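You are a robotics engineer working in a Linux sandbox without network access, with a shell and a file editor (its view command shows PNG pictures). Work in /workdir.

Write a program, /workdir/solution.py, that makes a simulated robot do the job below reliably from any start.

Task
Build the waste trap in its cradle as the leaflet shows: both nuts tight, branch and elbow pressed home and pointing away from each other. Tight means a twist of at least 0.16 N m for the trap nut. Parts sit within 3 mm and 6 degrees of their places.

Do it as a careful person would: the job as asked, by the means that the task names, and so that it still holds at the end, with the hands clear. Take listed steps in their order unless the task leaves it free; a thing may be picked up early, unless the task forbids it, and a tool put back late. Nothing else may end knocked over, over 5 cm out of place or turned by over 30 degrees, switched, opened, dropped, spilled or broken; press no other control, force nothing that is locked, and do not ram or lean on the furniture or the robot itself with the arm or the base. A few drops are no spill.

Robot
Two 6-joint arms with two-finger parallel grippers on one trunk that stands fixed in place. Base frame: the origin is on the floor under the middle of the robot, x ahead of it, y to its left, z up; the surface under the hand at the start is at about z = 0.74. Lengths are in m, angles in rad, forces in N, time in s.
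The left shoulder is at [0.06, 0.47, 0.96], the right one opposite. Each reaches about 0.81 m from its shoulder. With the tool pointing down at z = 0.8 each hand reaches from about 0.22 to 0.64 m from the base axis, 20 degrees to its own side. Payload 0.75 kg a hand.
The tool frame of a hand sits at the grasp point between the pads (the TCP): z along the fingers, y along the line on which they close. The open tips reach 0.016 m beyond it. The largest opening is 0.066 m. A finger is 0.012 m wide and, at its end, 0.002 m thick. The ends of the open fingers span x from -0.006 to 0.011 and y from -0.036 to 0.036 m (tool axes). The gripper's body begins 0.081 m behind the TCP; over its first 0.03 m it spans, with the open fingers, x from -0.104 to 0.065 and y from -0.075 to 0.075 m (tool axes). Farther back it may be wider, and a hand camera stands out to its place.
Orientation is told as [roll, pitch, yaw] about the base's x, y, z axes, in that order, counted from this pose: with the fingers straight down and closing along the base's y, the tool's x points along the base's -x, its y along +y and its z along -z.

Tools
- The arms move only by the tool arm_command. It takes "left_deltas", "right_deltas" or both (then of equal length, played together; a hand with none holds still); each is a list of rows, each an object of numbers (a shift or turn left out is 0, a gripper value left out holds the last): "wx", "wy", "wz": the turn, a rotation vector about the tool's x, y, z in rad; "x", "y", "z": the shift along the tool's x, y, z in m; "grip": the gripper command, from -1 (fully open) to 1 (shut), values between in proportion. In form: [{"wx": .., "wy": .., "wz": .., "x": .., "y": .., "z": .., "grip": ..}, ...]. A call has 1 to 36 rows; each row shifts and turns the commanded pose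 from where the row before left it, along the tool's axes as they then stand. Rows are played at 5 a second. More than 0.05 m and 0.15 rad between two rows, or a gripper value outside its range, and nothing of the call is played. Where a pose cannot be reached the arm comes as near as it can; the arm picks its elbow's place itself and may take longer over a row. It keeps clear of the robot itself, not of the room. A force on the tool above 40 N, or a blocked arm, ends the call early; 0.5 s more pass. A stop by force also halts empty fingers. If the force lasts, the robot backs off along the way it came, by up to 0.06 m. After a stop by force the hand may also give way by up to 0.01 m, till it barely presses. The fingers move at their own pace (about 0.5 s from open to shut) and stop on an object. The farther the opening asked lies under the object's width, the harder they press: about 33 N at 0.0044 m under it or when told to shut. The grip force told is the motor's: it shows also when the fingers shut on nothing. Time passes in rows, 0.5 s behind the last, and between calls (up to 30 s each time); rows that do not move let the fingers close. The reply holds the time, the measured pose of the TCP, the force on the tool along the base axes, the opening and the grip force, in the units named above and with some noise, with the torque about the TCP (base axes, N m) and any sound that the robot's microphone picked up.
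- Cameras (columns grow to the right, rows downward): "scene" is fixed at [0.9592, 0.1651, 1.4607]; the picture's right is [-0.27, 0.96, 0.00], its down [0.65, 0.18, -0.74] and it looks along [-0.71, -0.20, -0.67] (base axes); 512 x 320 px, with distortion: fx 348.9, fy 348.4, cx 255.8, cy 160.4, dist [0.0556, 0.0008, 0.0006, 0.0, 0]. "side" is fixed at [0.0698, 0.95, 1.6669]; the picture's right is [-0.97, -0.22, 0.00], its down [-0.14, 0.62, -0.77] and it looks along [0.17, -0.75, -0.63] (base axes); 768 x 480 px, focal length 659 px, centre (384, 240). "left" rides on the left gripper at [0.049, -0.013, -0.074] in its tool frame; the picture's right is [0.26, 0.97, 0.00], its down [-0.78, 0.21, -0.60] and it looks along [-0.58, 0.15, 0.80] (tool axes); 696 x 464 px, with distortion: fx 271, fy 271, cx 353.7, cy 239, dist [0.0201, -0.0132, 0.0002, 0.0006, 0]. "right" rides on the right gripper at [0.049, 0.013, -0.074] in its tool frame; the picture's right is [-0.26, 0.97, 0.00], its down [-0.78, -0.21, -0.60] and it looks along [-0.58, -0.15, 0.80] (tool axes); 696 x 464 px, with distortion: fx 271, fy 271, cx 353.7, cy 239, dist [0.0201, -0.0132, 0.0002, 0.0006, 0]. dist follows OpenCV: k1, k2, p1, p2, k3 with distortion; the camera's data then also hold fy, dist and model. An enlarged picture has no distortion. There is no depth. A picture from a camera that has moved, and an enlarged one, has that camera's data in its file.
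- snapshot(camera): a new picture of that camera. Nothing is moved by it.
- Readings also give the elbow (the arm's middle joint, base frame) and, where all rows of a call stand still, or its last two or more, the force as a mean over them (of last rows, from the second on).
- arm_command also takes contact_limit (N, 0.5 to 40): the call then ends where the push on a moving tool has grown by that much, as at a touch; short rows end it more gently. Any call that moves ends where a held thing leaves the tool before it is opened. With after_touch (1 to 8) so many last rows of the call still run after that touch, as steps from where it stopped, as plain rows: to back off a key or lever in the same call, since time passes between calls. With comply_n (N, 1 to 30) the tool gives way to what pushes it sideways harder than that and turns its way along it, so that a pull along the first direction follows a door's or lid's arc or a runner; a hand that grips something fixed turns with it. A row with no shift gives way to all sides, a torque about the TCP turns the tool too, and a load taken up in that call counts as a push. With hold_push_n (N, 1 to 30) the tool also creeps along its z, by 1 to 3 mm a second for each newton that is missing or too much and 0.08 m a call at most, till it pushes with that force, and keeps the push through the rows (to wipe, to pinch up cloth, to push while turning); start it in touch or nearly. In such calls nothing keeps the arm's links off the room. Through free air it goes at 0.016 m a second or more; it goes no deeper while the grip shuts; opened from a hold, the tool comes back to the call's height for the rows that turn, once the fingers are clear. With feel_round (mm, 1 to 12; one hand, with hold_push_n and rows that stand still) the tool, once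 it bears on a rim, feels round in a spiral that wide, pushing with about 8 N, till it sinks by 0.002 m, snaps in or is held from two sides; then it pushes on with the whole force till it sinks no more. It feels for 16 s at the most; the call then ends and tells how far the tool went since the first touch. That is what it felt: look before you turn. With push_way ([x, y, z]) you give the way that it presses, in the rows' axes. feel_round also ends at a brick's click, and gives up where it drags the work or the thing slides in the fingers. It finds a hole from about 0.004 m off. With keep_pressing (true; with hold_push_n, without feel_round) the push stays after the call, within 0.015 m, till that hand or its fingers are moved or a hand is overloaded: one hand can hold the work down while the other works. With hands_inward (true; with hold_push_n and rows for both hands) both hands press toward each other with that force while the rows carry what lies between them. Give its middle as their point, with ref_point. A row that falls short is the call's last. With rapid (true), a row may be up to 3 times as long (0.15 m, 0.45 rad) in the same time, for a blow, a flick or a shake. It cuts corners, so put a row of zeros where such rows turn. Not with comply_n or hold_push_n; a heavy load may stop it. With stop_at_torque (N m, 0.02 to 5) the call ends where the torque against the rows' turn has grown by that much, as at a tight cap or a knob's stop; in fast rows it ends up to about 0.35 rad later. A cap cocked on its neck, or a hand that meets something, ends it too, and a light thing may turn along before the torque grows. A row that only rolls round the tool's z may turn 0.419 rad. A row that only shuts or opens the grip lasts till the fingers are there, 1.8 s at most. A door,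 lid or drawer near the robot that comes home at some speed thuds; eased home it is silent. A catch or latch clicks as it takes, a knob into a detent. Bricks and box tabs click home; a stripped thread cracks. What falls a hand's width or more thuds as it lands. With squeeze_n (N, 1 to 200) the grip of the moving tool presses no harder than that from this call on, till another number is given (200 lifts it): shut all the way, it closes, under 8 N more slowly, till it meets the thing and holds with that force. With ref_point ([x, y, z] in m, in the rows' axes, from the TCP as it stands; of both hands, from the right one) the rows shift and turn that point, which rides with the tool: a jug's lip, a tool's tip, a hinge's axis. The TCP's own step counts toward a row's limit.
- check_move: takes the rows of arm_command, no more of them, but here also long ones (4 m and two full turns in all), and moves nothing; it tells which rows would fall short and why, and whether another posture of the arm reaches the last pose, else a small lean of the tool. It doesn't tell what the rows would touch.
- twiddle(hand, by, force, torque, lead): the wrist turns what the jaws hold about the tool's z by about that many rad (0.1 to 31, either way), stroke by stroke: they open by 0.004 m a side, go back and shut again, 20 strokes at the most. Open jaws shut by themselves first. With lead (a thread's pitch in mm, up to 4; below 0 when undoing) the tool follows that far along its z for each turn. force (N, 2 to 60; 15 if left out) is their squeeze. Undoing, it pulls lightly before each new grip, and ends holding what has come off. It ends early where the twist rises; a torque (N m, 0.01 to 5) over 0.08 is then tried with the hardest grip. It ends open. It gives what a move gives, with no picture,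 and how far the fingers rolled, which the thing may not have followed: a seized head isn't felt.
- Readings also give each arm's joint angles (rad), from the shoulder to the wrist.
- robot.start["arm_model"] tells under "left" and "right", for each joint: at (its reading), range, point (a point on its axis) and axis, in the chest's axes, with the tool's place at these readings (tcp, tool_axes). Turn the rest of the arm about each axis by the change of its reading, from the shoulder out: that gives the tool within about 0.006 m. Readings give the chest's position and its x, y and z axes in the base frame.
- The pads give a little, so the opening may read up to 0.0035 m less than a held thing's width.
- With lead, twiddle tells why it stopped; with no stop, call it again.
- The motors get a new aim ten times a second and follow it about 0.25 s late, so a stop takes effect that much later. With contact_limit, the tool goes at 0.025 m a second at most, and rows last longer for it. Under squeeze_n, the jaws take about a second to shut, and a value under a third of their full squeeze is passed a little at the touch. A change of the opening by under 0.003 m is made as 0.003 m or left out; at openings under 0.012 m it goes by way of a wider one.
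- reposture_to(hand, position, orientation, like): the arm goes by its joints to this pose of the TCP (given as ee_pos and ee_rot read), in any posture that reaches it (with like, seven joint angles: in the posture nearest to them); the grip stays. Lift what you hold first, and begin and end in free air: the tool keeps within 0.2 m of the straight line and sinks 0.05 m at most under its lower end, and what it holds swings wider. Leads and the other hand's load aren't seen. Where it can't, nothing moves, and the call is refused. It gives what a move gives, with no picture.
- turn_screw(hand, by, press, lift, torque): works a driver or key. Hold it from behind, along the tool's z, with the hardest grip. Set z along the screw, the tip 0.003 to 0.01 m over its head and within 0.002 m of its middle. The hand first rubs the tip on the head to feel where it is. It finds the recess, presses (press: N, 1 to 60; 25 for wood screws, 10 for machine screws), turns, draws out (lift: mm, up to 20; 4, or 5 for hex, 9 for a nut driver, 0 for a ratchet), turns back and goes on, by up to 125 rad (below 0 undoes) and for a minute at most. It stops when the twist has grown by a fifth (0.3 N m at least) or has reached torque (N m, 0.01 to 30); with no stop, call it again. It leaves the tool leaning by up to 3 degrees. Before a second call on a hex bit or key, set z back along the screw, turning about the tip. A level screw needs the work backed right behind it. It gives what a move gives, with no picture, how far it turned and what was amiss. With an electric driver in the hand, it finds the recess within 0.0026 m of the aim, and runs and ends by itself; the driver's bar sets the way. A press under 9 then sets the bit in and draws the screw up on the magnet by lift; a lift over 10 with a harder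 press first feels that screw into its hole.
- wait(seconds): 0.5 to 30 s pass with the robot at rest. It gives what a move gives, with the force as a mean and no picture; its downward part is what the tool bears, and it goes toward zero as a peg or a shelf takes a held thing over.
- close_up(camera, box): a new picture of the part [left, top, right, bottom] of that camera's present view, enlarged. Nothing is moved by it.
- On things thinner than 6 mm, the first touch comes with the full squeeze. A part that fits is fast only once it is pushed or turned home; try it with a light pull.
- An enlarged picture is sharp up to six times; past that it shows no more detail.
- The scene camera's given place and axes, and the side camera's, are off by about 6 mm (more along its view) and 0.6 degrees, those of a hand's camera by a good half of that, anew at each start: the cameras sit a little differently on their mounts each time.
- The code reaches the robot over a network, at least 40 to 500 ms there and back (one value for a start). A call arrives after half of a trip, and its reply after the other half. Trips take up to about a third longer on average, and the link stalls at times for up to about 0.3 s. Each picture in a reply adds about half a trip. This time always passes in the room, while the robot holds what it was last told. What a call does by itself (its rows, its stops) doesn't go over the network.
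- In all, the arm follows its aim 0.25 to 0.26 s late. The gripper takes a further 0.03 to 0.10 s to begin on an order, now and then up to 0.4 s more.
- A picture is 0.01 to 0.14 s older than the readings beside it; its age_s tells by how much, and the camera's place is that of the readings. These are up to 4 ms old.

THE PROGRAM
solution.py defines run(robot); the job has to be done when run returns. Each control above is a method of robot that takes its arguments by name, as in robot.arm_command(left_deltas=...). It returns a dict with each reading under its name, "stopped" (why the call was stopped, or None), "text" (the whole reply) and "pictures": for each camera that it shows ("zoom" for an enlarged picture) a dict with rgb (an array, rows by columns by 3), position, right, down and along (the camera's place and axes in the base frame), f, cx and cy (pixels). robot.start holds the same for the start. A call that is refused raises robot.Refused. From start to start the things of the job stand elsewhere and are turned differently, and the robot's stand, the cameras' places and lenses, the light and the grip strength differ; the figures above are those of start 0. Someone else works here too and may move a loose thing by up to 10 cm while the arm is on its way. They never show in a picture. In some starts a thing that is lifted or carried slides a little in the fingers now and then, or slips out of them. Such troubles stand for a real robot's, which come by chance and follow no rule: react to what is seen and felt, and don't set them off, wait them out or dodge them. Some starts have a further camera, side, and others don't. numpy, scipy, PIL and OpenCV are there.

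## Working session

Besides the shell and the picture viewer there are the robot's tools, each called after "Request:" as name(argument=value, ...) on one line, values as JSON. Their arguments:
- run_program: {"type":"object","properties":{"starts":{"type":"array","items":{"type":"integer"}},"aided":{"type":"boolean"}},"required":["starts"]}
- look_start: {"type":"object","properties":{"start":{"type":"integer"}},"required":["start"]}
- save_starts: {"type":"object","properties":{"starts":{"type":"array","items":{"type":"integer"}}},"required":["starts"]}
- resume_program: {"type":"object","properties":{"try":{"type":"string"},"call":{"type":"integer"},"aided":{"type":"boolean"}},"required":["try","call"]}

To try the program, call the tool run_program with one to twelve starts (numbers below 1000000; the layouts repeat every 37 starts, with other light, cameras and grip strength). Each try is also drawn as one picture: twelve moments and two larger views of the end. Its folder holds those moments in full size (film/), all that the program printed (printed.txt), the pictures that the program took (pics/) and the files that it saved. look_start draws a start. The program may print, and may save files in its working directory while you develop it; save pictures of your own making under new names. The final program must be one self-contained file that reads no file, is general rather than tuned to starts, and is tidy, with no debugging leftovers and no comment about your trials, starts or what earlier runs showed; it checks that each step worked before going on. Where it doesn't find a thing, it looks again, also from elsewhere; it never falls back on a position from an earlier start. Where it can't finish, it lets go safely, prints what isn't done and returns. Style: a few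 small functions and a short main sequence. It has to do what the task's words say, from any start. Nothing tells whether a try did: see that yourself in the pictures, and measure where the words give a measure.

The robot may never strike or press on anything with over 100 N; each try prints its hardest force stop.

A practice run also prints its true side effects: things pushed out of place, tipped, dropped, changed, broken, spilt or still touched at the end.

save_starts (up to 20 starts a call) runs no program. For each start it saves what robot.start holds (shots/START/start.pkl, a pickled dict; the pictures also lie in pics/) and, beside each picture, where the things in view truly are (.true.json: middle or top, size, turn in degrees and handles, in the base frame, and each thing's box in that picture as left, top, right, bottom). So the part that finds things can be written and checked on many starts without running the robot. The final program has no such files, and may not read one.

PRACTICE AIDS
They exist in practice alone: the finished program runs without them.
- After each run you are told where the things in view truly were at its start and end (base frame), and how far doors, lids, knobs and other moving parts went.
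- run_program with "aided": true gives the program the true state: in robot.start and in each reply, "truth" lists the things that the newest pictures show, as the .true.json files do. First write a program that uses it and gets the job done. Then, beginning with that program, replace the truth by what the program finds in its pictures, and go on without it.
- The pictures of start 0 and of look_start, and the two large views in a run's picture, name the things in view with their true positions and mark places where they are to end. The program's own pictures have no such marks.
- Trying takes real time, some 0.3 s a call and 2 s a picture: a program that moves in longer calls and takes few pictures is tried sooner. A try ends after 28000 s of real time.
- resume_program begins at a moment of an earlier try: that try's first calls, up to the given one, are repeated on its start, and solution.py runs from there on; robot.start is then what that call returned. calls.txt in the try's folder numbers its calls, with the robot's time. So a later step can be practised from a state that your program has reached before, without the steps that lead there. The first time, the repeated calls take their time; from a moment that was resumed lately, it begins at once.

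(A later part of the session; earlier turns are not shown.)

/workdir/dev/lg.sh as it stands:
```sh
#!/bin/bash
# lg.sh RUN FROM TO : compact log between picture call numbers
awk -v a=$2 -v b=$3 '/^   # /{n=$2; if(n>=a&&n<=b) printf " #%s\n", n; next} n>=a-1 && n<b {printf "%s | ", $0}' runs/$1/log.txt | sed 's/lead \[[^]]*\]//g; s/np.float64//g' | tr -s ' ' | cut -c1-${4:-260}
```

Request:
run_program(starts=[1,3,4,7,10,12,15,20,23,30])

```text
start 1: the program ran to its end; ended at 1420 s after 967 calls; force stops 1, the hardest at 40 N; side effects: none; picture: runs/041_start1/film.png
truly, at the start (base frame, m): long pipe middle [0.394, 0.16, 0.81], turned -110.0 degrees; sealing washer middle [0.29, 0.15, 0.771], turned -90.0 degrees; short pipe middle [0.504, 0.056, 0.794], turned -111.0 degrees; sealing washer middle [0.29, -0.15, 0.771], turned -90.0 degrees; trap nut middle [0.245, 0.349, 0.769], turned 100.0 degrees; appliance branch middle [0.308, 0.07, 0.777], turned 176.0 degrees; trap nut middle [0.223, -0.244, 0.769], turned -68.0 degrees; outlet elbow middle [0.457, -0.222, 0.78], turned -61.0 degrees; trap bend middle [0.4, 0.0, 0.811], turned -90.0 degrees; waste trap board middle [0.36, 0.0, 0.782], turned -90.0 degrees; leaflet middle [0.693, 0.031, 0.873], turned -100.0 degrees
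truly, at the end (base frame, m): long pipe middle [0.402, 0.045, 0.885], turned -112.0 degrees; sealing washer middle [0.401, 0.045, 0.866], turned -156.0 degrees; short pipe middle [0.401, -0.044, 0.869], turned -23.0 degrees; sealing washer middle [0.401, -0.044, 0.866], turned 35.0 degrees; trap nut middle [0.401, -0.045, 0.863], turned -147.0 degrees; appliance branch middle [0.401, 0.062, 0.95], turned -91.0 degrees; trap nut middle [0.401, 0.045, 0.863], turned -177.0 degrees; outlet elbow middle [0.401, -0.055, 0.92], turned -92.0 degrees
trouble nut the hand met something
trouble elbow it does not find its seat

start 3: the program ran to its end; ended at 604 s after 380 calls; force stops 0; side effects: none; picture: runs/041_start3/film.png
truly, at the start (base frame, m): long pipe middle [0.424, -0.118, 0.81], turned -15.0 degrees; sealing washer middle [0.44, 0.1, 0.771], turned -90.0 degrees; short pipe middle [0.436, -0.259, 0.794], turned 91.0 degrees; sealing washer middle [0.44, -0.2, 0.771], turned -90.0 degrees; trap nut middle [0.476, 0.193, 0.769], turned -81.0 degrees; appliance branch middle [0.475, 0.307, 0.769], turned 52.0 degrees; trap nut middle [0.627, -0.091, 0.769], turned -73.0 degrees; outlet elbow middle [0.624, -0.44, 0.762], turned -6.0 degrees; trap bend middle [0.55, -0.05, 0.811], turned -90.0 degrees; waste trap board middle [0.51, -0.05, 0.782], turned -90.0 degrees
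truly, at the end (base frame, m): long pipe middle [0.55, -0.004, 0.885], turned 0.0 degrees; sealing washer middle [0.55, -0.005, 0.866], turned -112.0 degrees; short pipe middle [0.55, -0.094, 0.869], turned -112.0 degrees; sealing washer middle [0.549, -0.094, 0.866], turned -180.0 degrees; trap nut middle [0.476, 0.193, 0.769], turned -80.0 degrees; appliance branch middle [0.475, 0.307, 0.769], turned 52.0 degrees; trap nut middle [0.643, -0.071, 0.769], turned -74.0 degrees; outlet elbow middle [0.624, -0.44, 0.762], turned -6.0 degrees
trouble nut the hand met something
trouble nut no hand can get at it
trouble nut no hand can get at it
trouble nut no hand can get at it
trouble nut no hand can get at it
Not done: first nut (no hand can get at it), second nut, branch, elbow

start 4: the program ran to its end; ended at 1217 s after 779 calls; force stops 0; side effects: none; picture: runs/041_start4/film.png
truly, at the start (base frame, m): long pipe middle [0.488, 0.338, 0.81], turned -84.0 degrees; sealing washer middle [0.29, 0.2, 0.771], turned -90.0 degrees; short pipe middle [0.286, -0.285, 0.794], turned -31.0 degrees; sealing washer middle [0.29, -0.1, 0.771], turned -90.0 degrees; trap nut middle [0.267, 0.098, 0.769], turned -82.0 degrees; appliance branch middle [0.373, 0.178, 0.777], turned 120.0 degrees; trap nut middle [0.337, -0.184, 0.769], turned -6.0 degrees; outlet elbow middle [0.484, 0.053, 0.782], turned -115.0 degrees; trap bend middle [0.4, 0.05, 0.811], turned -90.0 degrees; waste trap board middle [0.36, 0.05, 0.782], turned -90.0 degrees; leaflet middle [0.682, 0.007, 0.873], turned -85.0 degrees
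truly, at the end (base frame, m): long pipe middle [0.398, 0.097, 0.885], turned -37.0 degrees; sealing washer middle [0.399, 0.096, 0.866], turned -83.0 degrees; short pipe middle [0.399, 0.006, 0.869], turned 19.0 degrees; sealing washer middle [0.399, 0.007, 0.866], turned 154.0 degrees; trap nut middle [0.399, 0.096, 0.863], turned -122.0 degrees; appliance branch middle [0.399, 0.113, 0.95], turned -91.0 degrees; trap nut middle [0.399, 0.006, 0.863], turned -96.0 degrees; outlet elbow middle [0.399, -0.004, 0.92], turned -90.0 degrees
trouble short it is no longer where it was
trouble branch it is no longer where it was
trouble elbow the right arm can't go there: it found no way there; nothing moved

start 7: the program ran to its end; ended at 1334 s after 765 calls; force stops 0; side effects: none; picture: runs/041_start7/film.png
truly, at the start (base frame, m): long pipe middle [0.233, -0.005, 0.81], turned -80.0 degrees; sealing washer middle [0.29, 0.1, 0.771], turned -90.0 degrees; short pipe middle [0.257, -0.273, 0.794], turned -78.0 degrees; sealing washer middle [0.29, -0.2, 0.771], turned -90.0 degrees; trap nut middle [0.496, 0.257, 0.769], turned 16.0 degrees; appliance branch middle [0.281, 0.186, 0.777], turned 95.0 degrees; trap nut middle [0.487, -0.107, 0.769], turned 61.0 degrees; outlet elbow middle [0.327, -0.331, 0.782], turned -111.0 degrees; trap bend middle [0.4, -0.05, 0.811], turned -90.0 degrees; waste trap board middle [0.36, -0.05, 0.782], turned -90.0 degrees; leaflet middle [0.689, -0.084, 0.873], turned -99.0 degrees
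truly, at the end (base frame, m): long pipe middle [0.401, -0.005, 0.885], turned -116.0 degrees; sealing washer middle [0.401, -0.005, 0.866], turned -24.0 degrees; short pipe middle [0.4, -0.095, 0.869], turned -30.0 degrees; sealing washer middle [0.4, -0.095, 0.866], turned -66.0 degrees; trap nut middle [0.4, -0.095, 0.863], turned -118.0 degrees; appliance branch middle [0.401, 0.012, 0.95], turned -90.0 degrees; trap nut middle [0.401, -0.005, 0.863], turned -44.0 degrees; outlet elbow middle [0.4, -0.105, 0.92], turned -89.0 degrees
trouble branch it is no longer where it was

start 10: the program ran to its end; ended at 1508 s after 1071 calls; force stops 0; side effects: none; picture: runs/041_start10/film.png
truly, at the start (base frame, m): long pipe middle [0.589, 0.224, 0.81], turned -64.0 degrees; sealing washer middle [0.39, 0.2, 0.771], turned -90.0 degrees; short pipe middle [0.617, -0.243, 0.794], turned -145.0 degrees; sealing washer middle [0.39, -0.1, 0.771], turned -90.0 degrees; trap nut middle [0.308, 0.212, 0.769], turned -98.0 degrees; appliance branch middle [0.373, 0.414, 0.769], turned 14.0 degrees; trap nut middle [0.324, -0.281, 0.769], turned -41.0 degrees; outlet elbow middle [0.36, -0.218, 0.782], turned -21.0 degrees; trap bend middle [0.5, 0.05, 0.811], turned -90.0 degrees; waste trap board middle [0.46, 0.05, 0.782], turned -90.0 degrees
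truly, at the end (base frame, m): long pipe middle [0.5, 0.095, 0.885], turned -67.0 degrees; sealing washer middle [0.5, 0.095, 0.866], turned -59.0 degrees; short pipe middle [0.501, 0.006, 0.869], turned -66.0 degrees; sealing washer middle [0.457, -0.033, 0.805], turned -62.0 degrees; trap nut middle [0.308, 0.212, 0.769], turned -98.0 degrees; appliance branch middle [0.373, 0.414, 0.769], turned 14.0 degrees; trap nut middle [0.324, -0.281, 0.769], turned -41.0 degrees; outlet elbow middle [0.36, -0.218, 0.782], turned -21.0 degrees
trouble washer it is nowhere to be seen
trouble washer it is nowhere to be seen
trouble washer it is nowhere to be seen
trouble washer it is nowhere to be seen
Not done: second washer (it is nowhere to be seen), first nut, second nut, branch, elbow

start 12: the program ran to its end; ended at 2915 s after 1436 calls; force stops 0; side effects: none; picture: runs/041_start12/film.png
truly, at the start (base frame, m): long pipe middle [0.255, 0.301, 0.81], turned 130.0 degrees; sealing washer middle [0.34, 0.25, 0.771], turned -90.0 degrees; short pipe middle [0.434, -0.023, 0.794], turned 28.0 degrees; sealing washer middle [0.34, -0.05, 0.771], turned -90.0 degrees; trap nut middle [0.382, 0.36, 0.769], turned 18.0 degrees; appliance branch middle [0.385, 0.467, 0.77], turned -174.0 degrees; trap nut middle [0.315, 0.11, 0.769], turned -71.0 degrees; outlet elbow middle [0.55, -0.193, 0.782], turned 115.0 degrees; trap bend middle [0.45, 0.1, 0.811], turned -90.0 degrees; waste trap board middle [0.41, 0.1, 0.782], turned -90.0 degrees
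truly, at the end (base frame, m): long pipe middle [0.299, 0.008, 0.778], turned 101.0 degrees; sealing washer middle [0.451, 0.144, 0.866], turned -13.0 degrees; short pipe middle [0.45, 0.055, 0.869], turned -45.0 degrees; sealing washer middle [0.45, 0.054, 0.866], turned -93.0 degrees; trap nut middle [0.45, 0.055, 0.863], turned 47.0 degrees; appliance branch middle [0.643, 0.194, 0.76], turned 132.0 degrees; trap nut middle [0.451, 0.145, 0.863], turned -119.0 degrees; outlet elbow middle [0.55, -0.193, 0.782], turned 115.0 degrees
trouble branch it is no longer where it was
trouble branch it is nowhere to be seen
trouble branch it is nowhere to be seen
trouble branch it is nowhere to be seen
trouble branch it is nowhere to be seen
Not done: branch (it is nowhere to be seen), elbow

start 15: the program ran to its end; ended at 1406 s after 816 calls; force stops 0; side effects: none; picture: runs/041_start15/film.png
truly, at the start (base frame, m): long pipe middle [0.31, 0.016, 0.81], turned 113.0 degrees; sealing washer middle [0.39, 0.1, 0.771], turned -90.0 degrees; short pipe middle [0.554, -0.357, 0.794], turned 52.0 degrees; sealing washer middle [0.39, -0.2, 0.771], turned -90.0 degrees; trap nut middle [0.369, 0.278, 0.769], turned 90.0 degrees; appliance branch middle [0.606, 0.238, 0.777], turned -135.0 degrees; trap nut middle [0.409, -0.097, 0.769], turned -116.0 degrees; outlet elbow middle [0.587, -0.171, 0.782], turned 15.0 degrees; trap bend middle [0.5, -0.05, 0.811], turned -90.0 degrees; waste trap board middle [0.46, -0.05, 0.782], turned -90.0 degrees
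truly, at the end (base frame, m): long pipe middle [0.499, -0.005, 0.885], turned 90.0 degrees; sealing washer middle [0.499, -0.005, 0.866], turned 155.0 degrees; short pipe middle [0.5, -0.095, 0.869], turned 111.0 degrees; sealing washer middle [0.5, -0.095, 0.866], turned 149.0 degrees; trap nut middle [0.5, -0.095, 0.863], turned -18.0 degrees; appliance branch middle [0.5, 0.012, 0.95], turned -90.0 degrees; trap nut middle [0.5, -0.005, 0.863], turned -100.0 degrees; outlet elbow middle [0.499, -0.105, 0.92], turned -90.0 degrees

start 20: the program ran to its end; ended at 2471 s after 1330 calls; force stops 1, the hardest at 40 N; side effects: none; picture: runs/041_start20/film.png
truly, at the start (base frame, m): long pipe middle [0.212, 0.295, 0.81], turned -54.0 degrees; sealing washer middle [0.29, 0.15, 0.771], turned -90.0 degrees; short pipe middle [0.512, -0.159, 0.794], turned -175.0 degrees; sealing washer middle [0.29, -0.15, 0.771], turned -90.0 degrees; trap nut middle [0.403, 0.13, 0.769], turned 177.0 degrees; appliance branch middle [0.498, 0.283, 0.777], turned -28.0 degrees; trap nut middle [0.232, 0.008, 0.769], turned -142.0 degrees; outlet elbow middle [0.401, -0.151, 0.782], turned 61.0 degrees; trap bend middle [0.4, 0.0, 0.811], turned -90.0 degrees; waste trap board middle [0.36, 0.0, 0.782], turned -90.0 degrees; leaflet middle [0.695, 0.038, 0.873], turned -90.0 degrees
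truly, at the end (base frame, m): long pipe middle [0.207, 0.202, 0.778], turned -15.0 degrees; sealing washer middle [0.408, 0.04, 0.866], turned -65.0 degrees; short pipe middle [0.411, -0.05, 0.869], turned -158.0 degrees; sealing washer middle [0.411, -0.05, 0.866], turned 32.0 degrees; trap nut middle [0.408, 0.04, 0.863], turned 180.0 degrees; appliance branch middle [0.404, 0.043, 0.906], turned -33.0 degrees; trap nut middle [0.411, -0.05, 0.863], turned 158.0 degrees; outlet elbow middle [0.413, -0.156, 0.782], turned 62.0 degrees
trouble nut the hand met something
trouble branch it is no longer where it was
trouble branch it is nowhere to be seen
trouble branch it is nowhere to be seen
trouble branch it is nowhere to be seen
trouble branch it is nowhere to be seen
Not done: branch (it is nowhere to be seen), elbow

start 23: the program ran to its end; ended at 2185 s after 1295 calls; force stops 12, the hardest at 60 N; side effects: none; picture: runs/041_start23/film.png
truly, at the start (base frame, m): long pipe middle [0.419, -0.086, 0.81], turned -40.0 degrees; sealing washer middle [0.44, 0.05, 0.771], turned -90.0 degrees; short pipe middle [0.515, -0.392, 0.794], turned 158.0 degrees; sealing washer middle [0.44, -0.25, 0.771], turned -90.0 degrees; trap nut middle [0.393, 0.223, 0.769], turned 39.0 degrees; appliance branch middle [0.64, 0.159, 0.777], turned 160.0 degrees; trap nut middle [0.42, -0.433, 0.769], turned -143.0 degrees; outlet elbow middle [0.654, -0.404, 0.781], turned -2.0 degrees; trap bend middle [0.55, -0.1, 0.811], turned -90.0 degrees; waste trap board middle [0.51, -0.1, 0.782], turned -90.0 degrees
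truly, at the end (base frame, m): long pipe middle [0.462, -0.187, 0.885], turned -89.0 degrees; sealing washer middle [0.462, -0.187, 0.866], turned -111.0 degrees; short pipe middle [0.463, -0.277, 0.869], turned 160.0 degrees; sealing washer middle [0.464, -0.278, 0.866], turned -177.0 degrees; trap nut middle [0.462, -0.187, 0.863], turned 23.0 degrees; appliance branch middle [0.479, -0.187, 0.951], turned -180.0 degrees; trap nut middle [0.463, -0.277, 0.863], turned 98.0 degrees; outlet elbow middle [0.569, -0.535, 0.781], turned -2.0 degrees; trap bend middle [0.463, -0.232, 0.811], turned -89.0 degrees; waste trap board middle [0.423, -0.233, 0.782], turned -89.0 degrees
trouble branch it does not lie as it seemed to
trouble branch the hand met something
trouble branch stopped (right hand): the force on the tool passed its limit at 58 N (the readings are from after the stop); the commanded pose is now the measured one
trouble branch stopped (right hand): the force on the tool passed its limit at 60 N (the readings are from after the stop); the commanded pose is now the measured one
trouble branch stopped (right hand): the force on the tool passed its limit at 56 N (the readings are from after the stop); the commanded pose is now the measured one
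trouble branch stopped (right hand): the force on the tool passed its limit at 49 N (the readings are from after the stop); the commanded pose is now the measured one
trouble branch stopped (right hand): the force on the tool passed its limit at 55 N (the readings are from after the stop); the commanded pose is now the measured one
trouble branch stopped (right hand): the force on the tool passed its limit at 59 N (the readings are from after the stop); the commanded pose is now the measured one
trouble branch stopped (right hand): the force on the tool passed its limit at 50 N (the readings are from after the stop); the commanded pose is now the measured one
trouble branch stopped (right hand): the force on the tool passed its limit at 59 N (the readings are from after the stop); the commanded pose is now the measured one
trouble branch stopped (right hand): the force on the tool passed its limit at 49 N (the readings are from after the stop); the commanded pose is now the measured one
trouble branch stopped (right hand): the force on the tool passed its limit at 49 N (the readings are from after the stop); the commanded pose is now the measured one
trouble branch stopped (right hand): the force on the tool passed its limit at 54 N (the readings are from after the stop); the commanded pose is now the measured one
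Not done: branch (it does not stay in its place), elbow

start 30: the program ran to its end; ended at 2549 s after 1581 calls; force stops 0; side effects: none; picture: runs/041_start30/film.png
truly, at the start (base frame, m): long pipe middle [0.329, 0.03, 0.81], turned -4.0 degrees; sealing washer middle [0.29, 0.2, 0.771], turned -90.0 degrees; short pipe middle [0.473, 0.158, 0.794], turned -53.0 degrees; sealing washer middle [0.29, -0.1, 0.771], turned -90.0 degrees; trap nut middle [0.396, 0.211, 0.769], turned 165.0 degrees; appliance branch middle [0.241, 0.357, 0.777], turned 91.0 degrees; trap nut middle [0.514, -0.248, 0.769], turned -80.0 degrees; outlet elbow middle [0.345, -0.181, 0.782], turned -44.0 degrees; trap bend middle [0.4, 0.05, 0.811], turned -90.0 degrees; waste trap board middle [0.36, 0.05, 0.782], turned -90.0 degrees; leaflet middle [0.688, 0.081, 0.873], turned -90.0 degrees
truly, at the end (base frame, m): long pipe middle [0.4, 0.095, 0.885], turned -48.0 degrees; sealing washer middle [0.4, 0.095, 0.866], turned -115.0 degrees; short pipe middle [0.4, 0.006, 0.869], turned 1.0 degrees; sealing washer middle [0.4, 0.006, 0.866], turned -143.0 degrees; trap nut middle [0.4, 0.095, 0.863], turned -117.0 degrees; appliance branch middle [0.394, 0.077, 0.958], turned 88.0 degrees; trap nut middle [0.4, 0.005, 0.863], turned -23.0 degrees; outlet elbow middle [0.345, -0.181, 0.782], turned -44.0 degrees
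trouble washer it does not find its seat
trouble branch it is no longer where it was
trouble branch it is no longer where it was
trouble branch the hand met something
trouble branch it is no longer where it was
trouble branch the right arm can't go there: it found no way there; nothing moved
trouble branch the right arm can't go there: it found no way there; nothing moved
trouble branch the right arm can't go there: it found no way there; nothing moved
trouble branch the right arm can't go there: it found no way there; nothing moved
Not done: branch (the right arm can't go there: it found no way there; nothing moved), elbow
```

```bash
cd /workdir
for s in 1 4 7 15; do echo "=== $s"; grep -h "== state\|press\|SEAT branch\|SEAT elbow\|TROUBLE\|ROUTE\|REFUSED\|STOP" runs/041_start$s/log.txt | sed 's/lead \[[^]]*\]//' | tr -s ' ' | cut -c1-170; done
```

```text
=== 1
== state 34 calibrated
== state 77 long
REFUSED it found no way there; nothing moved [ 0.4 -0.04 1.03] [-1.1 -0.63 0.46 0.36 1.42 2.32]
REFUSED it found no way there; nothing moved [0.45 0.02 1.01] [-0.84 -0.65 0.48 -0.07 1.47 0.17]
REFUSED it found no way there; nothing moved [ 0.4 -0.04 1.03] [-1.1 -0.63 0.46 0.36 1.42 2.32]
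== state 164 short
REFUSED it found no way there; nothing moved [0.42 0.05 1.03] [-0.79 -0.77 0.63 -0.2 1.53 0.8 ]
REFUSED it found no way there; nothing moved [0.59 0.03 1.19] [-0.75 -0.9 0.9 1.17 0.25 0.18]
REFUSED it found no way there; nothing moved [0.59 0.03 1.19] [-0.75 -0.9 0.9 1.17 0.25 0.18]
== state 254 washer
== state 291 washer
ROUTE [-33.59 -33.59 -31.83 -13.43 -16.1 -17.34 -16.8 ]
ROUTE [ -8.76 -8.76 -12.97 -13.62 -14.22 -13.66 -12.25]
STOP stopped in row 3 (left hand): the torque grew by the amount asked; the commanded pose is now the measured one ["left joints allow a turn about the tool's z of: [3.31
STOP stopped in row 4 (left hand): the force on the tool passed its limit at 40 N (the readings are from after the stop); the commanded pose is now the measured one ["lef
TROUBLE nut the hand met something
ROUTE [-36. -36. -32. -19.32 -21.74 -21.56 -19.53]
STOP stopped in row 3 (left hand): the torque grew by the amount asked; the commanded pose is now the measured one ["left joints allow a turn about the tool's z of: [4.36
STOP stopped in row 3 (left hand): the torque grew by the amount asked; the commanded pose is now the measured one ["left joints allow a turn about the tool's z of: [4.53
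== state 475 nut
ROUTE [-36. -36.41 -33.32 -13.67 -18.28 -13.32 -8.85]
REFUSED it found no way there; nothing moved [ 0.4 -0.04 0.97] [-1.16 -0.56 0.54 0.59 1.37 -1.2 ]
REFUSED it found no way there; nothing moved [0.58 0.13 1.13] [-0.58 -1.13 1.35 1.54 0.01 -1.1 ]
REFUSED it found no way there; nothing moved [0.58 0.13 1.13] [-0.58 -1.13 1.35 1.54 0.01 -1.1 ]
REFUSED it found no way there; nothing moved [ 0.4 -0.04 0.97] [-1.16 -0.56 0.54 0.59 1.37 -1.2 ]
REFUSED it found no way there; nothing moved [0.56 0.04 1.09] [-0.87 -0.84 0.95 1.08 0.68 -1.16]
ROUTE [-36.41 -36.41 -23.29 -3.65 -5.2 -6.09 -6.65]
STOP stopped in row 5 (right hand): the torque grew by the amount asked; the commanded pose is now the measured one ["right joints allow a turn about the tool's z of: [4.
== state 620 nut
ROUTE [-42.19 -37. -36.41 -13.44 -15.87 -22.3 -31. ]
REFUSED it found no way there; nothing moved [0.4 0.06 1.03] [-0.52 -0.58 0.76 -1.29 1.77 1.86]
ROUTE [ -3.81 -3.81 -3.81 -10.95 -10.12 -6.48 -5.15]
SEAT branch 0.71 [ 0.46 -6.09] short -1.8 [-0.3 0.23] yaw 75.9
press 8 t 1024.9 tcp [403.92 41.79 994.23] F [10.7, -10.9, 16.5] M [0.31, 0.1, 0.01] gap 0.0268 0.1 
press 14 t 1028.0 tcp [403.67 41.81 993.59] F [9.9, -9.7, 21.2] M [0.37, 0.13, -0.02] gap 0.0267 0.1 
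press 18 t 1031.0 tcp [403.35 41.75 992.92] F [8.9, -8.4, 26.1] M [0.46, 0.11, -0.02] gap 0.0264 0.0 heard: snap
SEAT branch 0.65 [ 0.25 -8.28] short -2.2 [-0.64 1.37] yaw -1.0
== state 684 branch
REFUSED it found no way there; nothing moved [ 0.39 -0.07 0.97] [ 0.49 -0.58 1.35 1.75 1.69 -0.26]
REFUSED it found no way there; nothing moved [ 0.39 -0.07 0.97] [ 0.49 -0.58 1.35 1.75 1.69 -0.26]
TROUBLE elbow it does not find its seat
SEAT elbow 0.31 [2.4 8.55] short 14.8 [-0.47 -4.21] yaw -57.2
SEAT elbow 0.30 [-0.9 55.78] short 17.7 [ 0.2 -54.24] yaw 20.6
SEAT elbow 0.27 [-10.62 1.01] short 10.5 [11.13 7.47] yaw -145.4
ROUTE [-70.95 -37.45 -20.53 -23.98 -21.64 -20.53 -19.07]
ROUTE [-37.24 -20.07 -9.54 -12.4 -12.43 -7.43 -6.46]
ROUTE [-47.5 -36.41 -36.41 -21.2 -3.85 -16.92 -30.53]
REFUSED it found no way there; nothing moved [ 0.38 -0.07 1.06] [ 0.52 -0.68 1.26 1.85 1.81 -0.18]
REFUSED it found no way there; nothing moved [ 0.38 -0.07 1.06] [ 0.52 -0.68 1.26 1.85 1.81 -0.18]
ROUTE [-53. -53. -45. -36. -29.73 -30.76 -30.31]
SEAT elbow 0.74 [-0.28 -0.58] short 2.6 [-0.22 -0.09] yaw -20.6
ROUTE [-14.37 -14.37 -8.01 -0.55 -0.79 -1.19 -0.99]
press 8 t 1383.0 tcp [402.61 -43.4 905.57] F [-1.2, -3.6, 10.7] M [-0.1, 0.08, 0.03] gap 0.0473 30.8 
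press 14 t 1386.0 tcp [401.97 -43.01 904.24] F [-0.4, -0.9, 18.5] M [-0.4, 0.45, 0.05] gap 0.0473 30.7 
press 18 t 1389.0 tcp [402.92 -43.11 903.79] F [-2.7, -4.6, 20.8] M [-0.44, 0.65, 0.17] gap 0.0473 30.6 heard: snap
SEAT elbow 0.74 [-0.38 -0.44] short 0.5 [-0.1 -0.06] yaw -0.7
== state 964 elbow
=== 4
== state 35 calibrated
== state 106 long
TROUBLE short it is no longer where it was
== state 193 short
== state 254 washer
== state 301 washer
ROUTE [ -4.72 -4.72 -10.93 -11.32 -11.63 -11.14 -11.7 ]
ROUTE [ -6.83 -6.83 -8.13 -10.62 -13.27 -15.39 -10.9 ]
STOP stopped in row 3 (left hand): the torque grew by the amount asked; the commanded pose is now the measured one ["left joints allow a turn about the tool's z of: [4.71
STOP stopped in row 3 (left hand): the torque grew by the amount asked; the commanded pose is now the measured one ["left joints allow a turn about the tool's z of: [4.71
== state 408 nut
ROUTE [-34.35 -34.35 -29.27 -15.43 -19.1 -23.68 -22.67]
STOP stopped in row 3 (right hand): the torque grew by the amount asked; the commanded pose is now the measured one ["right joints allow a turn about the tool's z of: [4.
== state 525 nut
ROUTE [-37.24 -37.24 -13.71 -4.64 -7.53 -12.29 -25.69]
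SEAT branch 0.71 [ 2.86 -4.45] short 0.3 [0.61 0.09] yaw 75.5
TROUBLE branch it is no longer where it was
SEAT branch 0.73 [ 4.21 -3.22] short -0.4 [ 0.41 -0.08] yaw -1.4
press 8 t 926.1 tcp [397.47 99.58 992.17] F [12.7, -10.5, 13.5] M [0.19, 0.39, 0.02] gap 0.0269 0.1 
press 14 t 929.1 tcp [397.1 98.8 991.15] F [8.3, -8.2, 20.8] M [0.3, 0.35, 0.0] gap 0.0265 0.1 
press 18 t 932.2 tcp [397.2 98.69 990.53] F [6.8, -6.5, 24.4] M [0.35, 0.27, 0.04] gap 0.0262 0.0 
press 22 t 935.2 tcp [398.52 99.31 990.5 ] F [4.3, -2.3, 26.6] M [0.32, 0.4, 0.01] gap 0.0262 0.1 heard: snap
SEAT branch 0.73 [ 4.2 -4.52] short -1.2 [ 0.34 -0.07] yaw -1.1
== state 638 branch
ROUTE [-90.63 -63.71 -74.4 -55.95 -26.76 -13.15 -12.54]
REFUSED it found no way there; nothing moved [ 0.39 -0.04 1.2 ] [ 0.74 -1.23 1.67 2.49 0.86 -1.72]
REFUSED it found no way there; nothing moved [ 0.53 -0.07 1.32] [ 0.7 -1.07 1.08 -0.01 -0.33 -0.54]
REFUSED it found no way there; nothing moved [ 0.39 -0.04 1.2 ] [ 0.74 -1.23 1.67 2.49 0.86 -1.72]
REFUSED it found no way there; nothing moved [ 0.47 -0.04 1.15] [ 0.72 -1.16 1.38 1.24 0.27 -1.14]
REFUSED it found no way there; nothing moved [ 0.47 -0.04 1.15] [ 0.72 -1.16 1.38 1.24 0.27 -1.14]
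TROUBLE elbow the right arm can't go there: it found no way there; nothing moved
SEAT elbow 0.30 [ 2.67 -1.99] short -5.7 [10.03 3.77] yaw 177.0
SEAT elbow 0.26 [ 3.09 -5.31] short -11.8 [4.24 5.39] yaw -17.4
SEAT elbow 0.31 [-3.74 -2.36] short -11.5 [ 4.34 -0.23] yaw -179.2
REFUSED it found no way there; nothing moved [0.35 0.01 1.07] [-1.35 -0.92 1.21 -1.78 -1.29 0.45]
REFUSED it found no way there; nothing moved [0.54 0.04 1.14] [-0.72 -1.05 1.24 -1.32 0.03 -0.83]
REFUSED it found no way there; nothing moved [0.35 0.01 1.07] [-1.35 -0.92 1.21 -1.78 -1.29 0.45]
SEAT elbow 0.80 [ 1.13 -3.76] short -0.1 [ 0.32 -0.6 ] yaw -76.3
press 8 t 1186.0 tcp [402.44 4.82 930.41] F [-9.4, -14.1, 8.9] M [0.22, 0.06, -0.08] gap 0.0428 28.9 heard: snap
SEAT elbow 0.83 [ 2.98 -0.17] short -0.5 [ 0.31 -0.57] yaw 1.9
== state 776 elbow
=== 7
== state 41 calibrated
ROUTE [-14.21 -1.08 -1.24 -1.56 -2.69 -2.62 -1.43]
== state 93 long
== state 140 short
== state 181 washer
== state 257 washer
ROUTE [-54.51 -37.24 -33.59 -10.72 -11.36 -13.26 -14.6 ]
ROUTE [ -3.25 -3.25 -2.77 -5.88 -9.05 -13.09 -14.42]
ROUTE [-30.35 -30.35 -18.44 -14.49 -11.26 -12.47 -11.43]
STOP stopped in row 3 (left hand): the torque grew by the amount asked; the commanded pose is now the measured one ["left joints allow a turn about the tool's z of: [4.36
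== state 418 nut
ROUTE [-37. -37. -36.41 -15.64 -17.84 -18.27 -17.84]
ROUTE [-45.36 -20.63 -11.25 -14.47 -13.69 -11.38 -8.67]
STOP stopped in row 6 (right hand): the torque grew by the amount asked; the commanded pose is now the measured one ["right joints allow a turn about the tool's z of: [2.
STOP stopped in row 3 (right hand): the torque grew by the amount asked; the commanded pose is now the measured one ["right joints allow a turn about the tool's z of: [5.
== state 555 nut
SEAT branch 0.70 [0.46 0.11] short 0.8 [-1.16 -0.34] yaw 73.5
ROUTE [-25.61 -25.61 -25.61 -5.7 -7.47 -7.23 -6.83]
ROUTE [ -8.31 -8.31 -8.31 -9.2 -7.74 -10.06 -9.69]
TROUBLE branch it is no longer where it was
SEAT branch 0.68 [-0.1 0.56] short 0.8 [-1.03 0.17] yaw 41.8
ROUTE [-5.87 -5.87 -5.87 -4.74 -4.9 -6.17 -6.89]
ROUTE [-7.04 -7.04 -7.04 -8.45 -5.13 -1.97 -0.91]
ROUTE [-6.23 -6.23 -6.23 -7.54 -3.85 -3.64 -4.55]
ROUTE [-7.67 -7.67 -7.67 -8.13 -5.66 -5.17 -3.76]
ROUTE [-24.1 -24.1 -24.1 -4.78 -3.39 -4.55 -4.65]
ROUTE [-32.02 -32.02 -32.02 -14.36 -6.08 -5.45 -4.39]
press 8 t 1188.3 tcp [403.7 -5.72 995.13] F [6.9, 12.8, 13.9] M [-0.23, 0.2, -0.05] gap 0.0272 0.0 
press 14 t 1191.4 tcp [403.61 -5.28 994.5 ] F [6.1, 12.7, 20.1] M [-0.28, 0.28, -0.02] gap 0.0272 0.1 
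press 18 t 1194.5 tcp [404.77 -5.44 995.05] F [4.4, 9.7, 24.2] M [-0.34, 0.39, -0.06] gap 0.027 0.0 
press 22 t 1197.5 tcp [403.48 -3.76 993.96] F [5.1, 12.7, 28.6] M [-0.46, 0.39, -0.06] gap 0.0268 0.2 heard: snap
SEAT branch 0.72 [1.1 0.72] short 0.5 [ 0.09 -0. ] yaw -0.1
== state 695 branch
REFUSED it found no way there; nothing moved [ 0.4 -0.09 0.97] [ 0.55 -0.99 1.95 -0.87 -1.14 0.46]
REFUSED it found no way there; nothing moved [ 0.49 -0.33 0.94] [ 0.32 -1.33 2.08 0.08 -0.13 1.08]
ROUTE [-48.93 -48.93 -49.27 -19.58 -20.94 -22.31 -23.38]
SEAT elbow 0.78 [-0.61 -0.78] short 0.4 [ 0.61 -0.11] yaw -14.4
press 8 t 1301.3 tcp [401.19 -93.96 925.15] F [9.2, 9.1, 14.3] M [-0.24, 0.34, -0.04] gap 0.0425 33.0 
press 14 t 1304.4 tcp [401.38 -93.76 925.04] F [6.3, 7.3, 18.6] M [-0.23, 0.39, -0.06] gap 0.0425 33.1 
press 18 t 1307.5 tcp [401.23 -93.92 923.47] F [2.7, 3.2, 22.3] M [-0.3, 0.52, -0.07] gap 0.0425 32.7 heard: snap
SEAT elbow 0.58 [ 0.73 -0.65] short 0.1 [-3.06 -0.34] yaw 1.1
== state 762 elbow
=== 15
== state 34 calibrated
ROUTE [-19.5 -1.49 -1.96 -2.74 -4.17 -4.02 -2.75]
== state 82 long
== state 139 short
== state 230 washer
== state 267 washer
ROUTE [-37.24 -23.13 -14.37 -5.38 -9.12 -12.48 -18.75]
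ROUTE [ -4.55 -4.55 -7.38 -8.75 -12.24 -8.8 -10.04]
ROUTE [-17.51 -17.51 -7.25 -4.3 -5.54 -6.13 -5.61]
STOP stopped in row 3 (left hand): the torque grew by the amount asked; the commanded pose is now the measured one ["left joints allow a turn about the tool's z of: [3.31
== state 502 nut
ROUTE [-10.56 -9.61 -11.21 -10.12 -10.28 -10.17 -8.11]
ROUTE [-14.66 -3.41 -2.74 -2.73 -1.43 -1.59 -1.21]
STOP stopped in row 4 (right hand): the torque grew by the amount asked; the commanded pose is now the measured one ["right joints allow a turn about the tool's z of: [3.
STOP stopped in row 3 (right hand): the torque grew by the amount asked; the commanded pose is now the measured one ["right joints allow a turn about the tool's z of: [3.
== state 669 nut
REFUSED it found no way there; nothing moved [0.5 0. 1.04] [-0.59 -0.64 0.63 -0.88 1.15 1.16]
SEAT branch 0.79 [-2.17 -0.65] short 0.3 [ 0.2 -0.18] yaw 107.5
ROUTE [-35.86 -35.86 -35.86 -7.94 -5.74 -5.21 -6.53]
ROUTE [ -6.47 -6.47 -6.47 -11.4 -11.61 -11.22 -10.12]
press 8 t 1251.8 tcp [499.12 -4.33 994.78] F [10.1, 11.0, 13.6] M [-0.29, 0.19, 0.04] gap 0.027 0.0 
press 14 t 1255.0 tcp [499.24 -3.55 994.8 ] F [10.5, 11.9, 21.1] M [-0.35, 0.27, 0.02] gap 0.027 0.1 
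press 18 t 1258.2 tcp [499.68 -3.45 993.23] F [7.9, 10.5, 24.4] M [-0.37, 0.32, -0.02] gap 0.0267 0.0 heard: snap
SEAT branch 0.77 [ 0.43 -0.37] short -0.2 [ 0.13 -0.06] yaw 0.4
== state 743 branch
REFUSED it found no way there; nothing moved [ 0.49 -0.1 1. ] [ 0.38 -0.57 1.33 2. 1.5 -2.46]
REFUSED it found no way there; nothing moved [ 0.5 -0.1 0.97] [ 0.38 -0.57 1.33 2. 1.5 -2.46]
ROUTE [-55.35 -55.35 -52.61 -36. -33.04 -34.69 -31.86]
SEAT elbow 0.83 [-0.76 -0.09] short 6.9 [2.44 3.5 ] yaw -37.4
ROUTE [-12.6 -12.6 -12.6 -0.9 -0.89 -0.67 -0.77]
press 8 t 1371.8 tcp [503.2 -91.2 902.7] F [7.0, 3.5, 9.9] M [0.03, -0.35, -0.12] gap 0.0476 32.8 
press 14 t 1375.0 tcp [502.5 -90.96 902.1 ] F [12.1, 6.3, 18.7] M [-0.28, 0.18, 0.09] gap 0.0476 32.9 
press 18 t 1378.3 tcp [503.26 -91.55 901.51] F [8.3, 2.5, 22.9] M [-0.33, 0.2, 0.05] gap 0.0476 32.7 heard: snap
ROUTE [-13.69 -13.69 -15.17 -10.09 -10.48 -12.62 -12.66]
SEAT elbow 0.77 [-0.56 1.23] short 0.4 [ 0.05 -0.09] yaw -0.5
== state 813 elbow
```

```bash
cd /workdir && for s in 12 20; do echo "=== $s"; grep -n "== state" runs/041_start$s/log.txt | tail -1; done; dev/lg.sh 041_start12 $(grep "== state" runs/041_start12/log.txt | tail -1 | cut -d' ' -f3) 9999 250 | head -48
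```

```text
=== 12
712:== state 542 nut
=== 20
621:== state 567 nut
 #546
 #547
plan branch left cost 1.6 pitch 67 lean 46 [ 0. 0. 12.] 1 | plan branch left cost 1.6 pitch 67 lean 46 [ 0. 0. 12.] 1 | relook branch True 0.83 [-0.59 1.13 0.52] [378.98 473.5 773.21] | #552
relook branch True 0.84 [-0.84 -0.68 -1.74] [378.14 472.82 771.46] | #554
relook branch True 0.83 [0.97 0.76 1.42] [379.12 473.58 772.88] | #556
 miss [ 0.57 -2.89 -0.32] | relook branch True 0.87 [-0.31 -0.49 -0.65] [378.8 473.09 772.23] | #558
 miss [ 1.09 2.35 -0.16] | shut t 929.9 tcp [368.98 460.18 785.2 ] F [4.5, 2.2, 0.5] M [-0.15, -0.02, 0.03] gap 0.0464 32.6 | load 0.89 gap 0.0464 [-0.41 -2.22 -0.75] [-15.44 50.83] | #561
carry 0 0.170559165046063 1 lean 67 yaw 151 | REFUSED it found no way there; nothing moved [0.46 0.15 0.99] [-0.33 -0.6 0.84 -1.12 1.8 2.04] | FOLLOW 0.74 [ 0.41 0.14 -0.92] [ 0.35 0.32 -0.03] | #566
 load 0.73 gap 0.0464 [-0.35 0.2 -0.05] [-2.31 -1.59] | base 0.83 [ 0.61 -0.31 -0.88] [ 0.54 -0.24] | #567
lower [-1.53 -0.36 22.09] [ -3. -4. -21. -9. 8. 4.] tip 0.0 | load 0.74 gap 0.0464 [ 0.18 -0.09 -0.13] [-0.17 -0.42] | base 0.88 [ 1.27 -0.44 -0.78] [ 0.41 -0.54] | #569
lower [0.6 0.13 4.16] [ 4. -7. -7. -9. 5. 3.] tip 0.0 | load 0.76 gap 0.0464 [ 0.08 0.24 -0.09] [-0.7 0.16] | base 0.91 [ 2.68 -0.47 -0.04] [ 0.98 -0.41] | #571
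lower [ 0.69 0.21 -5.09] [ 1. -24. 2. -7. 0. 2.] tip 0.2 | down t 946.0 tcp [449.56 152.79 940.59] F [3.1, -0.1, 4.0] M [-0.06, 0.13, -0.27] gap 0.0464 31.9 | ROUTE [-34.57 -34.57 -34.57 -36.46 -6.29 -8.61 -7.47] | FOLLOW 0.47 [ 2.06 -7.22 -5.65] [-0
FOLLOW 0.47 [ 1.99 -7.02 -3.8 ] [ 0.07 -0.01 0.62] | #579
SEAT branch 0.75 [ 0.09 -2.65] short 2.9 [-0.1 0.33] yaw 61.5 | #580
swing branch left -61 of -61 pitch -0 -3.5 [ 0. 0. 12.] | ROUTE [-6.63 -6.63 -6.63 -3.82 -3.51 -3.15 -4.6 ] | relook branch True 0.67 [ 1.03 0.79 -0.21] [430.93 157.21 953.56] | #585
relook branch True 0.69 [-0.15 -0.08 -0.14] [430.78 157.13 953.42] | #587
relook branch True 0.77 [-0.21 0.05 -0.26] [430.57 157.18 953.16] | #589
 miss [ 0.03 -0.84 2.17] | shut t 975.0 tcp [447.53 147.28 939.44] F [11.3, -9.9, 12.0] M [0.38, 0.32, -0.05] gap 0.0464 33.0 | relook branch True 0.75 [-0.18 0.01 -0.12] [444.66 166.1 953.04] | #592
twisted -1.5 t 977.8 tcp [443.71 146.66 939.25] F [-0.1, 1.1, -2.0] M [-0.25, -0.14, 0.06] gap 0.0464 33.0 | poke left pitch -0 -0.0 | ROUTE [-5.76 -5.76 -5.76 -6.41 -6.16 -8.17 -5.83] | relook branch False 0.26 [-31.9 -3.65 37.15] [412.76 162.46 990
relook branch False 0.32 [-19.76 -33.73 42.69] [424.9 132.38 995.73] | #598
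TROUBLE branch it is no longer where it was | FOLLOW 0.54 [ 2.61 -1.44 1.17] [-0.05 -0.27 0.1 ] | #604
SEAT branch 0.18 [ 5.73 -6.99] short -7.1 [-3.34 1.47] yaw -111.8 | #605
FOLLOW 0.44 [-4.19 2.31 7.41] [-0.11 -0.02 0.24] | #608
FOLLOW 0.47 [ 2.15 -1.97 1.27] [ 0.58 -0.32 -0.4 ] | #609
SEAT branch 0.17 [ 0.95 -0.03] short 15.6 [ 0.19 -1.53] yaw -85.2 | #610
FOLLOW 0.46 [-1.3 3.68 3.81] [-0.29 -0.05 0.18] | #613
FOLLOW 0.51 [ 1.44 -6.41 -5. ] [-0.01 0.17 0.07] | #614
SEAT branch 0.21 [2.93 1.73] short -3.8 [-3.59 -6.15] yaw 2.7 | #615
 #618
 #621
 #624
 #627
 #630
 #633
 #638
 #643
identify False [0.31 0.01 0.78] [('elbow', (0.32)), ('elbow', (0.3)), ('elbow', (0.29)), ('branch', (0.11))] | identify True [0.31 0.01 0.78] [('elbow', (0.26)), ('branch', (0.21)), ('branch', (0.18)), ('branch', (0.18))] | #644
 #649
identify False [0.29 0.01 0.78] [('elbow', (0.2)), ('elbow', (0.19)), ('elbow', (0.19)), ('branch', (0.08))] | identify True [0.29 0.01 0.78] [('elbow', (0.31)), ('elbow', (0.31)), ('elbow', (0.31)), ('elbow', (0.31))] | #650
 #655
identify False [0.29 0.01 0.78] [('branch', (0.09)), ('elbow', (0.01)), ('elbow', (0.01)), ('branch', (0.0))] | identify True [0.29 0.01 0.78] [('elbow', (0.24)), ('branch', (0.17)), ('branch', (0.16)), ('branch', (0.16))] | #656
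 #660
identify False [0.29 0.01 0.78] [('elbow', (0.22)), ('elbow', (0.19)), ('elbow', (0.19)), ('branch', (0.11))] | identify True [0.29 0.01 0.78] [('elbow', (0.32)), ('elbow', (0.32)), ('elbow', (0.32)), ('elbow', (0.32))] | #661
 #666
identify False [ 0.27 -0.3 0.78] [('elbow', (0.01)), ('elbow', (0.01)), ('elbow', (0.0)), ('branch', (0.0))] | identify True [ 0.27 -0.3 0.78] [('elbow', (0.24)), ('elbow', (0.23)), ('elbow', (0.16)), ('elbow', (0.15))] | #667
 #670
identify False [ 0.24 -0.34 0.78] [('branch', (0.0)), ('branch', (0.0)), ('branch', (0.0)), ('elbow', (0.0))] | identify True [ 0.24 -0.34 0.78] [('elbow', (0.29)), ('elbow', (0.28)), ('elbow', (0.28)), ('elbow', (0.28))] | #671
 #674
```

```bash
cd /workdir && dev/lg.sh 041_start20 567 9999 250 | head -24; echo; grep -n "TROUBLE\|STOP" runs/041_start20/log.txt | cut -c1-150 | head; grep -B8 "TROUBLE nut" runs/041_start20/log.txt | cut -c1-200; echo; grep -B9 "TROUBLE nut" runs/041_start1/log.txt | cut -c1-200
```

```text
 #571
plan branch left cost 1.3 pitch 52 lean 36 [ 0. 0. 12.] 1 | plan branch left cost 1.3 pitch 52 lean 36 [ 0. 0. 12.] 1 | relook branch True 0.63 [-0.05 -2.47 1.29] [497.95 283.62 779.11] | #574
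relook branch True 0.73 [-0.03 0.66 -0.51] [497.92 284.28 778.6 ] | #576
relook branch True 0.79 [-0.09 0.46 0.88] [497.84 284.75 779.48] | #578
 miss [-0.31 -0.51 0.15] | shut t 926.4 tcp [519.69 290.34 784.34] F [-7.4, 3.9, 4.8] M [0.15, 0.15, 0.21] gap 0.0466 33.0 | load 0.83 gap 0.0466 [-0.7 1.33 0.18] [-27.2 -50.39] | #581
carry 0 0.19127435516946176 1 lean 53 yaw 152 | FOLLOW 0.84 [-0.29 0.57 2.65] [-0.32 0.04 0.43] | #585
 load 0.72 gap 0.0466 [-0.08 0.01 -0.12] [-0.02 -0.01] | base 0.79 [-0.72 0.82 2.56] [0.24 1.23] | #586
lower [ 1.42 0.59 20.46] [-5. -4. -1. -1. -3. -2.] tip 0.0 | load 0.73 gap 0.0466 [-0.07 -0.08 0.01] [ 0.1 -0.22] | base 0.79 [-1.06 1.24 -1.69] [0.3 0.25] | #588
lower [0.54 0.27 8.3 ] [-4. -6. -2. -5. -1. 2.] tip 0.0 | load 0.71 gap 0.0466 [-0.06 0.1 0.07] [-0.38 0.06] | base 0.95 [-1.36 1.69 0. ] [0.63 0.7 ] | #590
lower [ 0.16 -0.33 -6.34] [ -3. -30. 1. -7. -3. 3.] tip 0.2 | down t 941.4 tcp [409.7 49.28 941.16] F [-3.7, 1.4, 3.2] M [-0.11, 0.04, 0.09] gap 0.0466 32.5 | ROUTE [-22.91 -22.91 -22.91 -21.34 -6.87 -9.64 -11.14] | FOLLOW 0.64 [1.06 0.2 0.46] [-0.32
SEAT branch 0.72 [-0.47 0.38] short 2.7 [-0.04 0.69] yaw 67.2 | #598
swing branch left -67 of -67 pitch 7 -3.4 [ 0. 0. 12.] | ROUTE [-6.36 -6.36 -6.36 -3.77 -6.4 -7.19 -7.39] | relook branch True 0.71 [-1.12 -0.73 -0.72] [392.14 50.12 952.06] | #602
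relook branch True 0.76 [-0.56 -0.13 0.43] [391.57 49.99 952.49] | #604
relook branch True 0.60 [ 1.17 -0.5 -0.89] [392.74 49.49 951.6 ] | #606
 miss [-1.33 0.41 0.7 ] | shut t 965.8 tcp [409.59 44.25 935.73] F [-4.8, 4.6, 3.2] M [-0.03, -0.11, -0.03] gap 0.0464 32.9 | relook branch True 0.62 [ 1.83 -0.17 -0.87] [409.49 60.02 950.73] | #609
twisted -0.1 t 968.7 tcp [409.74 42.76 935.75] F [-13.2, 12.6, -1.3] M [0.03, -0.13, 0.06] gap 0.0464 33.5 | poke left pitch 15 0.5 | ROUTE [-3.31 -3.31 -3.31 -2.11 -1.99 -1.06 -0.82] | relook branch False 0.31 [14.05 -7.33 38.05] [423.55 52.69 988.7
relook branch False 0.28 [ 5.82 -6.38 54.71] [ 415.31 53.64 1005.44] | #617
TROUBLE branch it is no longer where it was | FOLLOW 0.59 [ 1.97 2.09 -1.15] [-0.25 0.09 -0.44] | #623
SEAT branch 0.20 [6.35 0.7 ] short 19.9 [-2.03 -1.1 ] yaw 34.6 | #624
FOLLOW 0.61 [ 0.41 1.45 -0.26] [-0.36 -0.01 -0.36] | #627
SEAT branch 0.24 [ 5.15 -5.54] short 11.2 [6.75 4.43] yaw -132.9 | #628
FOLLOW 0.45 [ 2.7 0.05 -4.35] [0.05 0.07 0.02] | #631
FOLLOW 0.49 [ 2.6 -0.02 -4. ] [0. 0.1 0.06] | #632
SEAT branch 0.20 [-1.42 -0.57] short -2.6 [ 3.04 -8.02] yaw 14.2 | #633

420:STOP stopped in row 9 (left hand): the torque grew by the amount asked; the commanded pose is now the measured one ["left joints allow a turn abou
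429:STOP stopped in row 4 (left hand): the force on the tool passed its limit at 40 N (the readings are from after the stop); the commanded pose is no
430:TROUBLE nut the hand met something
446:STOP stopped in row 3 (left hand): the torque grew by the amount asked; the commanded pose is now the measured one ["left joints allow a turn abou
456:STOP stopped in row 3 (left hand): the torque grew by the amount asked; the commanded pose is now the measured one ["left joints allow a turn abou
618:STOP stopped in row 3 (right hand): the torque grew by the amount asked; the commanded pose is now the measured one ["right joints allow a turn ab
677:TROUBLE branch it is no longer where it was
786:TROUBLE branch it is nowhere to be seen
895:TROUBLE branch it is nowhere to be seen
1001:TROUBLE branch it is nowhere to be seen
stroke 7/32 h -10.0 firm 1 t 639.5 tcp [396.55  47.71 871.6 ] lead [  0. -28.  -3.   1.  -4.   2.] F [-5.5, 10.2, -2.5] M [-0.28, -0.13, -0.14] gap 0.0542 14.6 stopped in row 9 (left hand): the torque
relook nut True 0.70 [ 5.62 -3.9   3.8 ] [404.55  41.93 868.28]
   # 410 relook
  miss [-10.38  -5.83   2.04]
relook nut True 0.70 [ 0.72 -0.72  1.49] [405.27  41.21 869.77]
   # 412 relook
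  miss [-11.34  -5.29   1.71]
STOP stopped in row 4 (left hand): the force on the tool passed its limit at 40 N (the readings are from after the stop); the commanded pose is now the measured one ["left joints allow a turn about th
TROUBLE nut the hand met something

   piece True 0.18 0.0544
   piece True 0.27 0.054
STOP stopped in row 3 (left hand): the torque grew by the amount asked; the commanded pose is now the measured one ["left joints allow a turn about the tool's z of: [3.316, -2.793]", 'stopped in row 3
   piece False -0.27 0.0543
stroke 13/31 h -8.8 firm 1 t 646.1 tcp [404.55  42.18 871.74] lead [  1. -25.  -8.   2.   3.  -3.] F [-1.9, 3.1, -1.1] M [-0.37, -0.12, -0.27] gap 0.0544 15.3 stopped in row 3 (left hand): the torque 
relook nut True 0.72 [ 1.69 -1.46  2.49] [402.87  40.17 868.21]
   # 443 relook
  miss [-7.91 -4.93  0.05]
STOP stopped in row 4 (left hand): the force on the tool passed its limit at 40 N (the readings are from after the stop); the commanded pose is now the measured one ["left joints allow a turn about th
TROUBLE nut the hand met something
```

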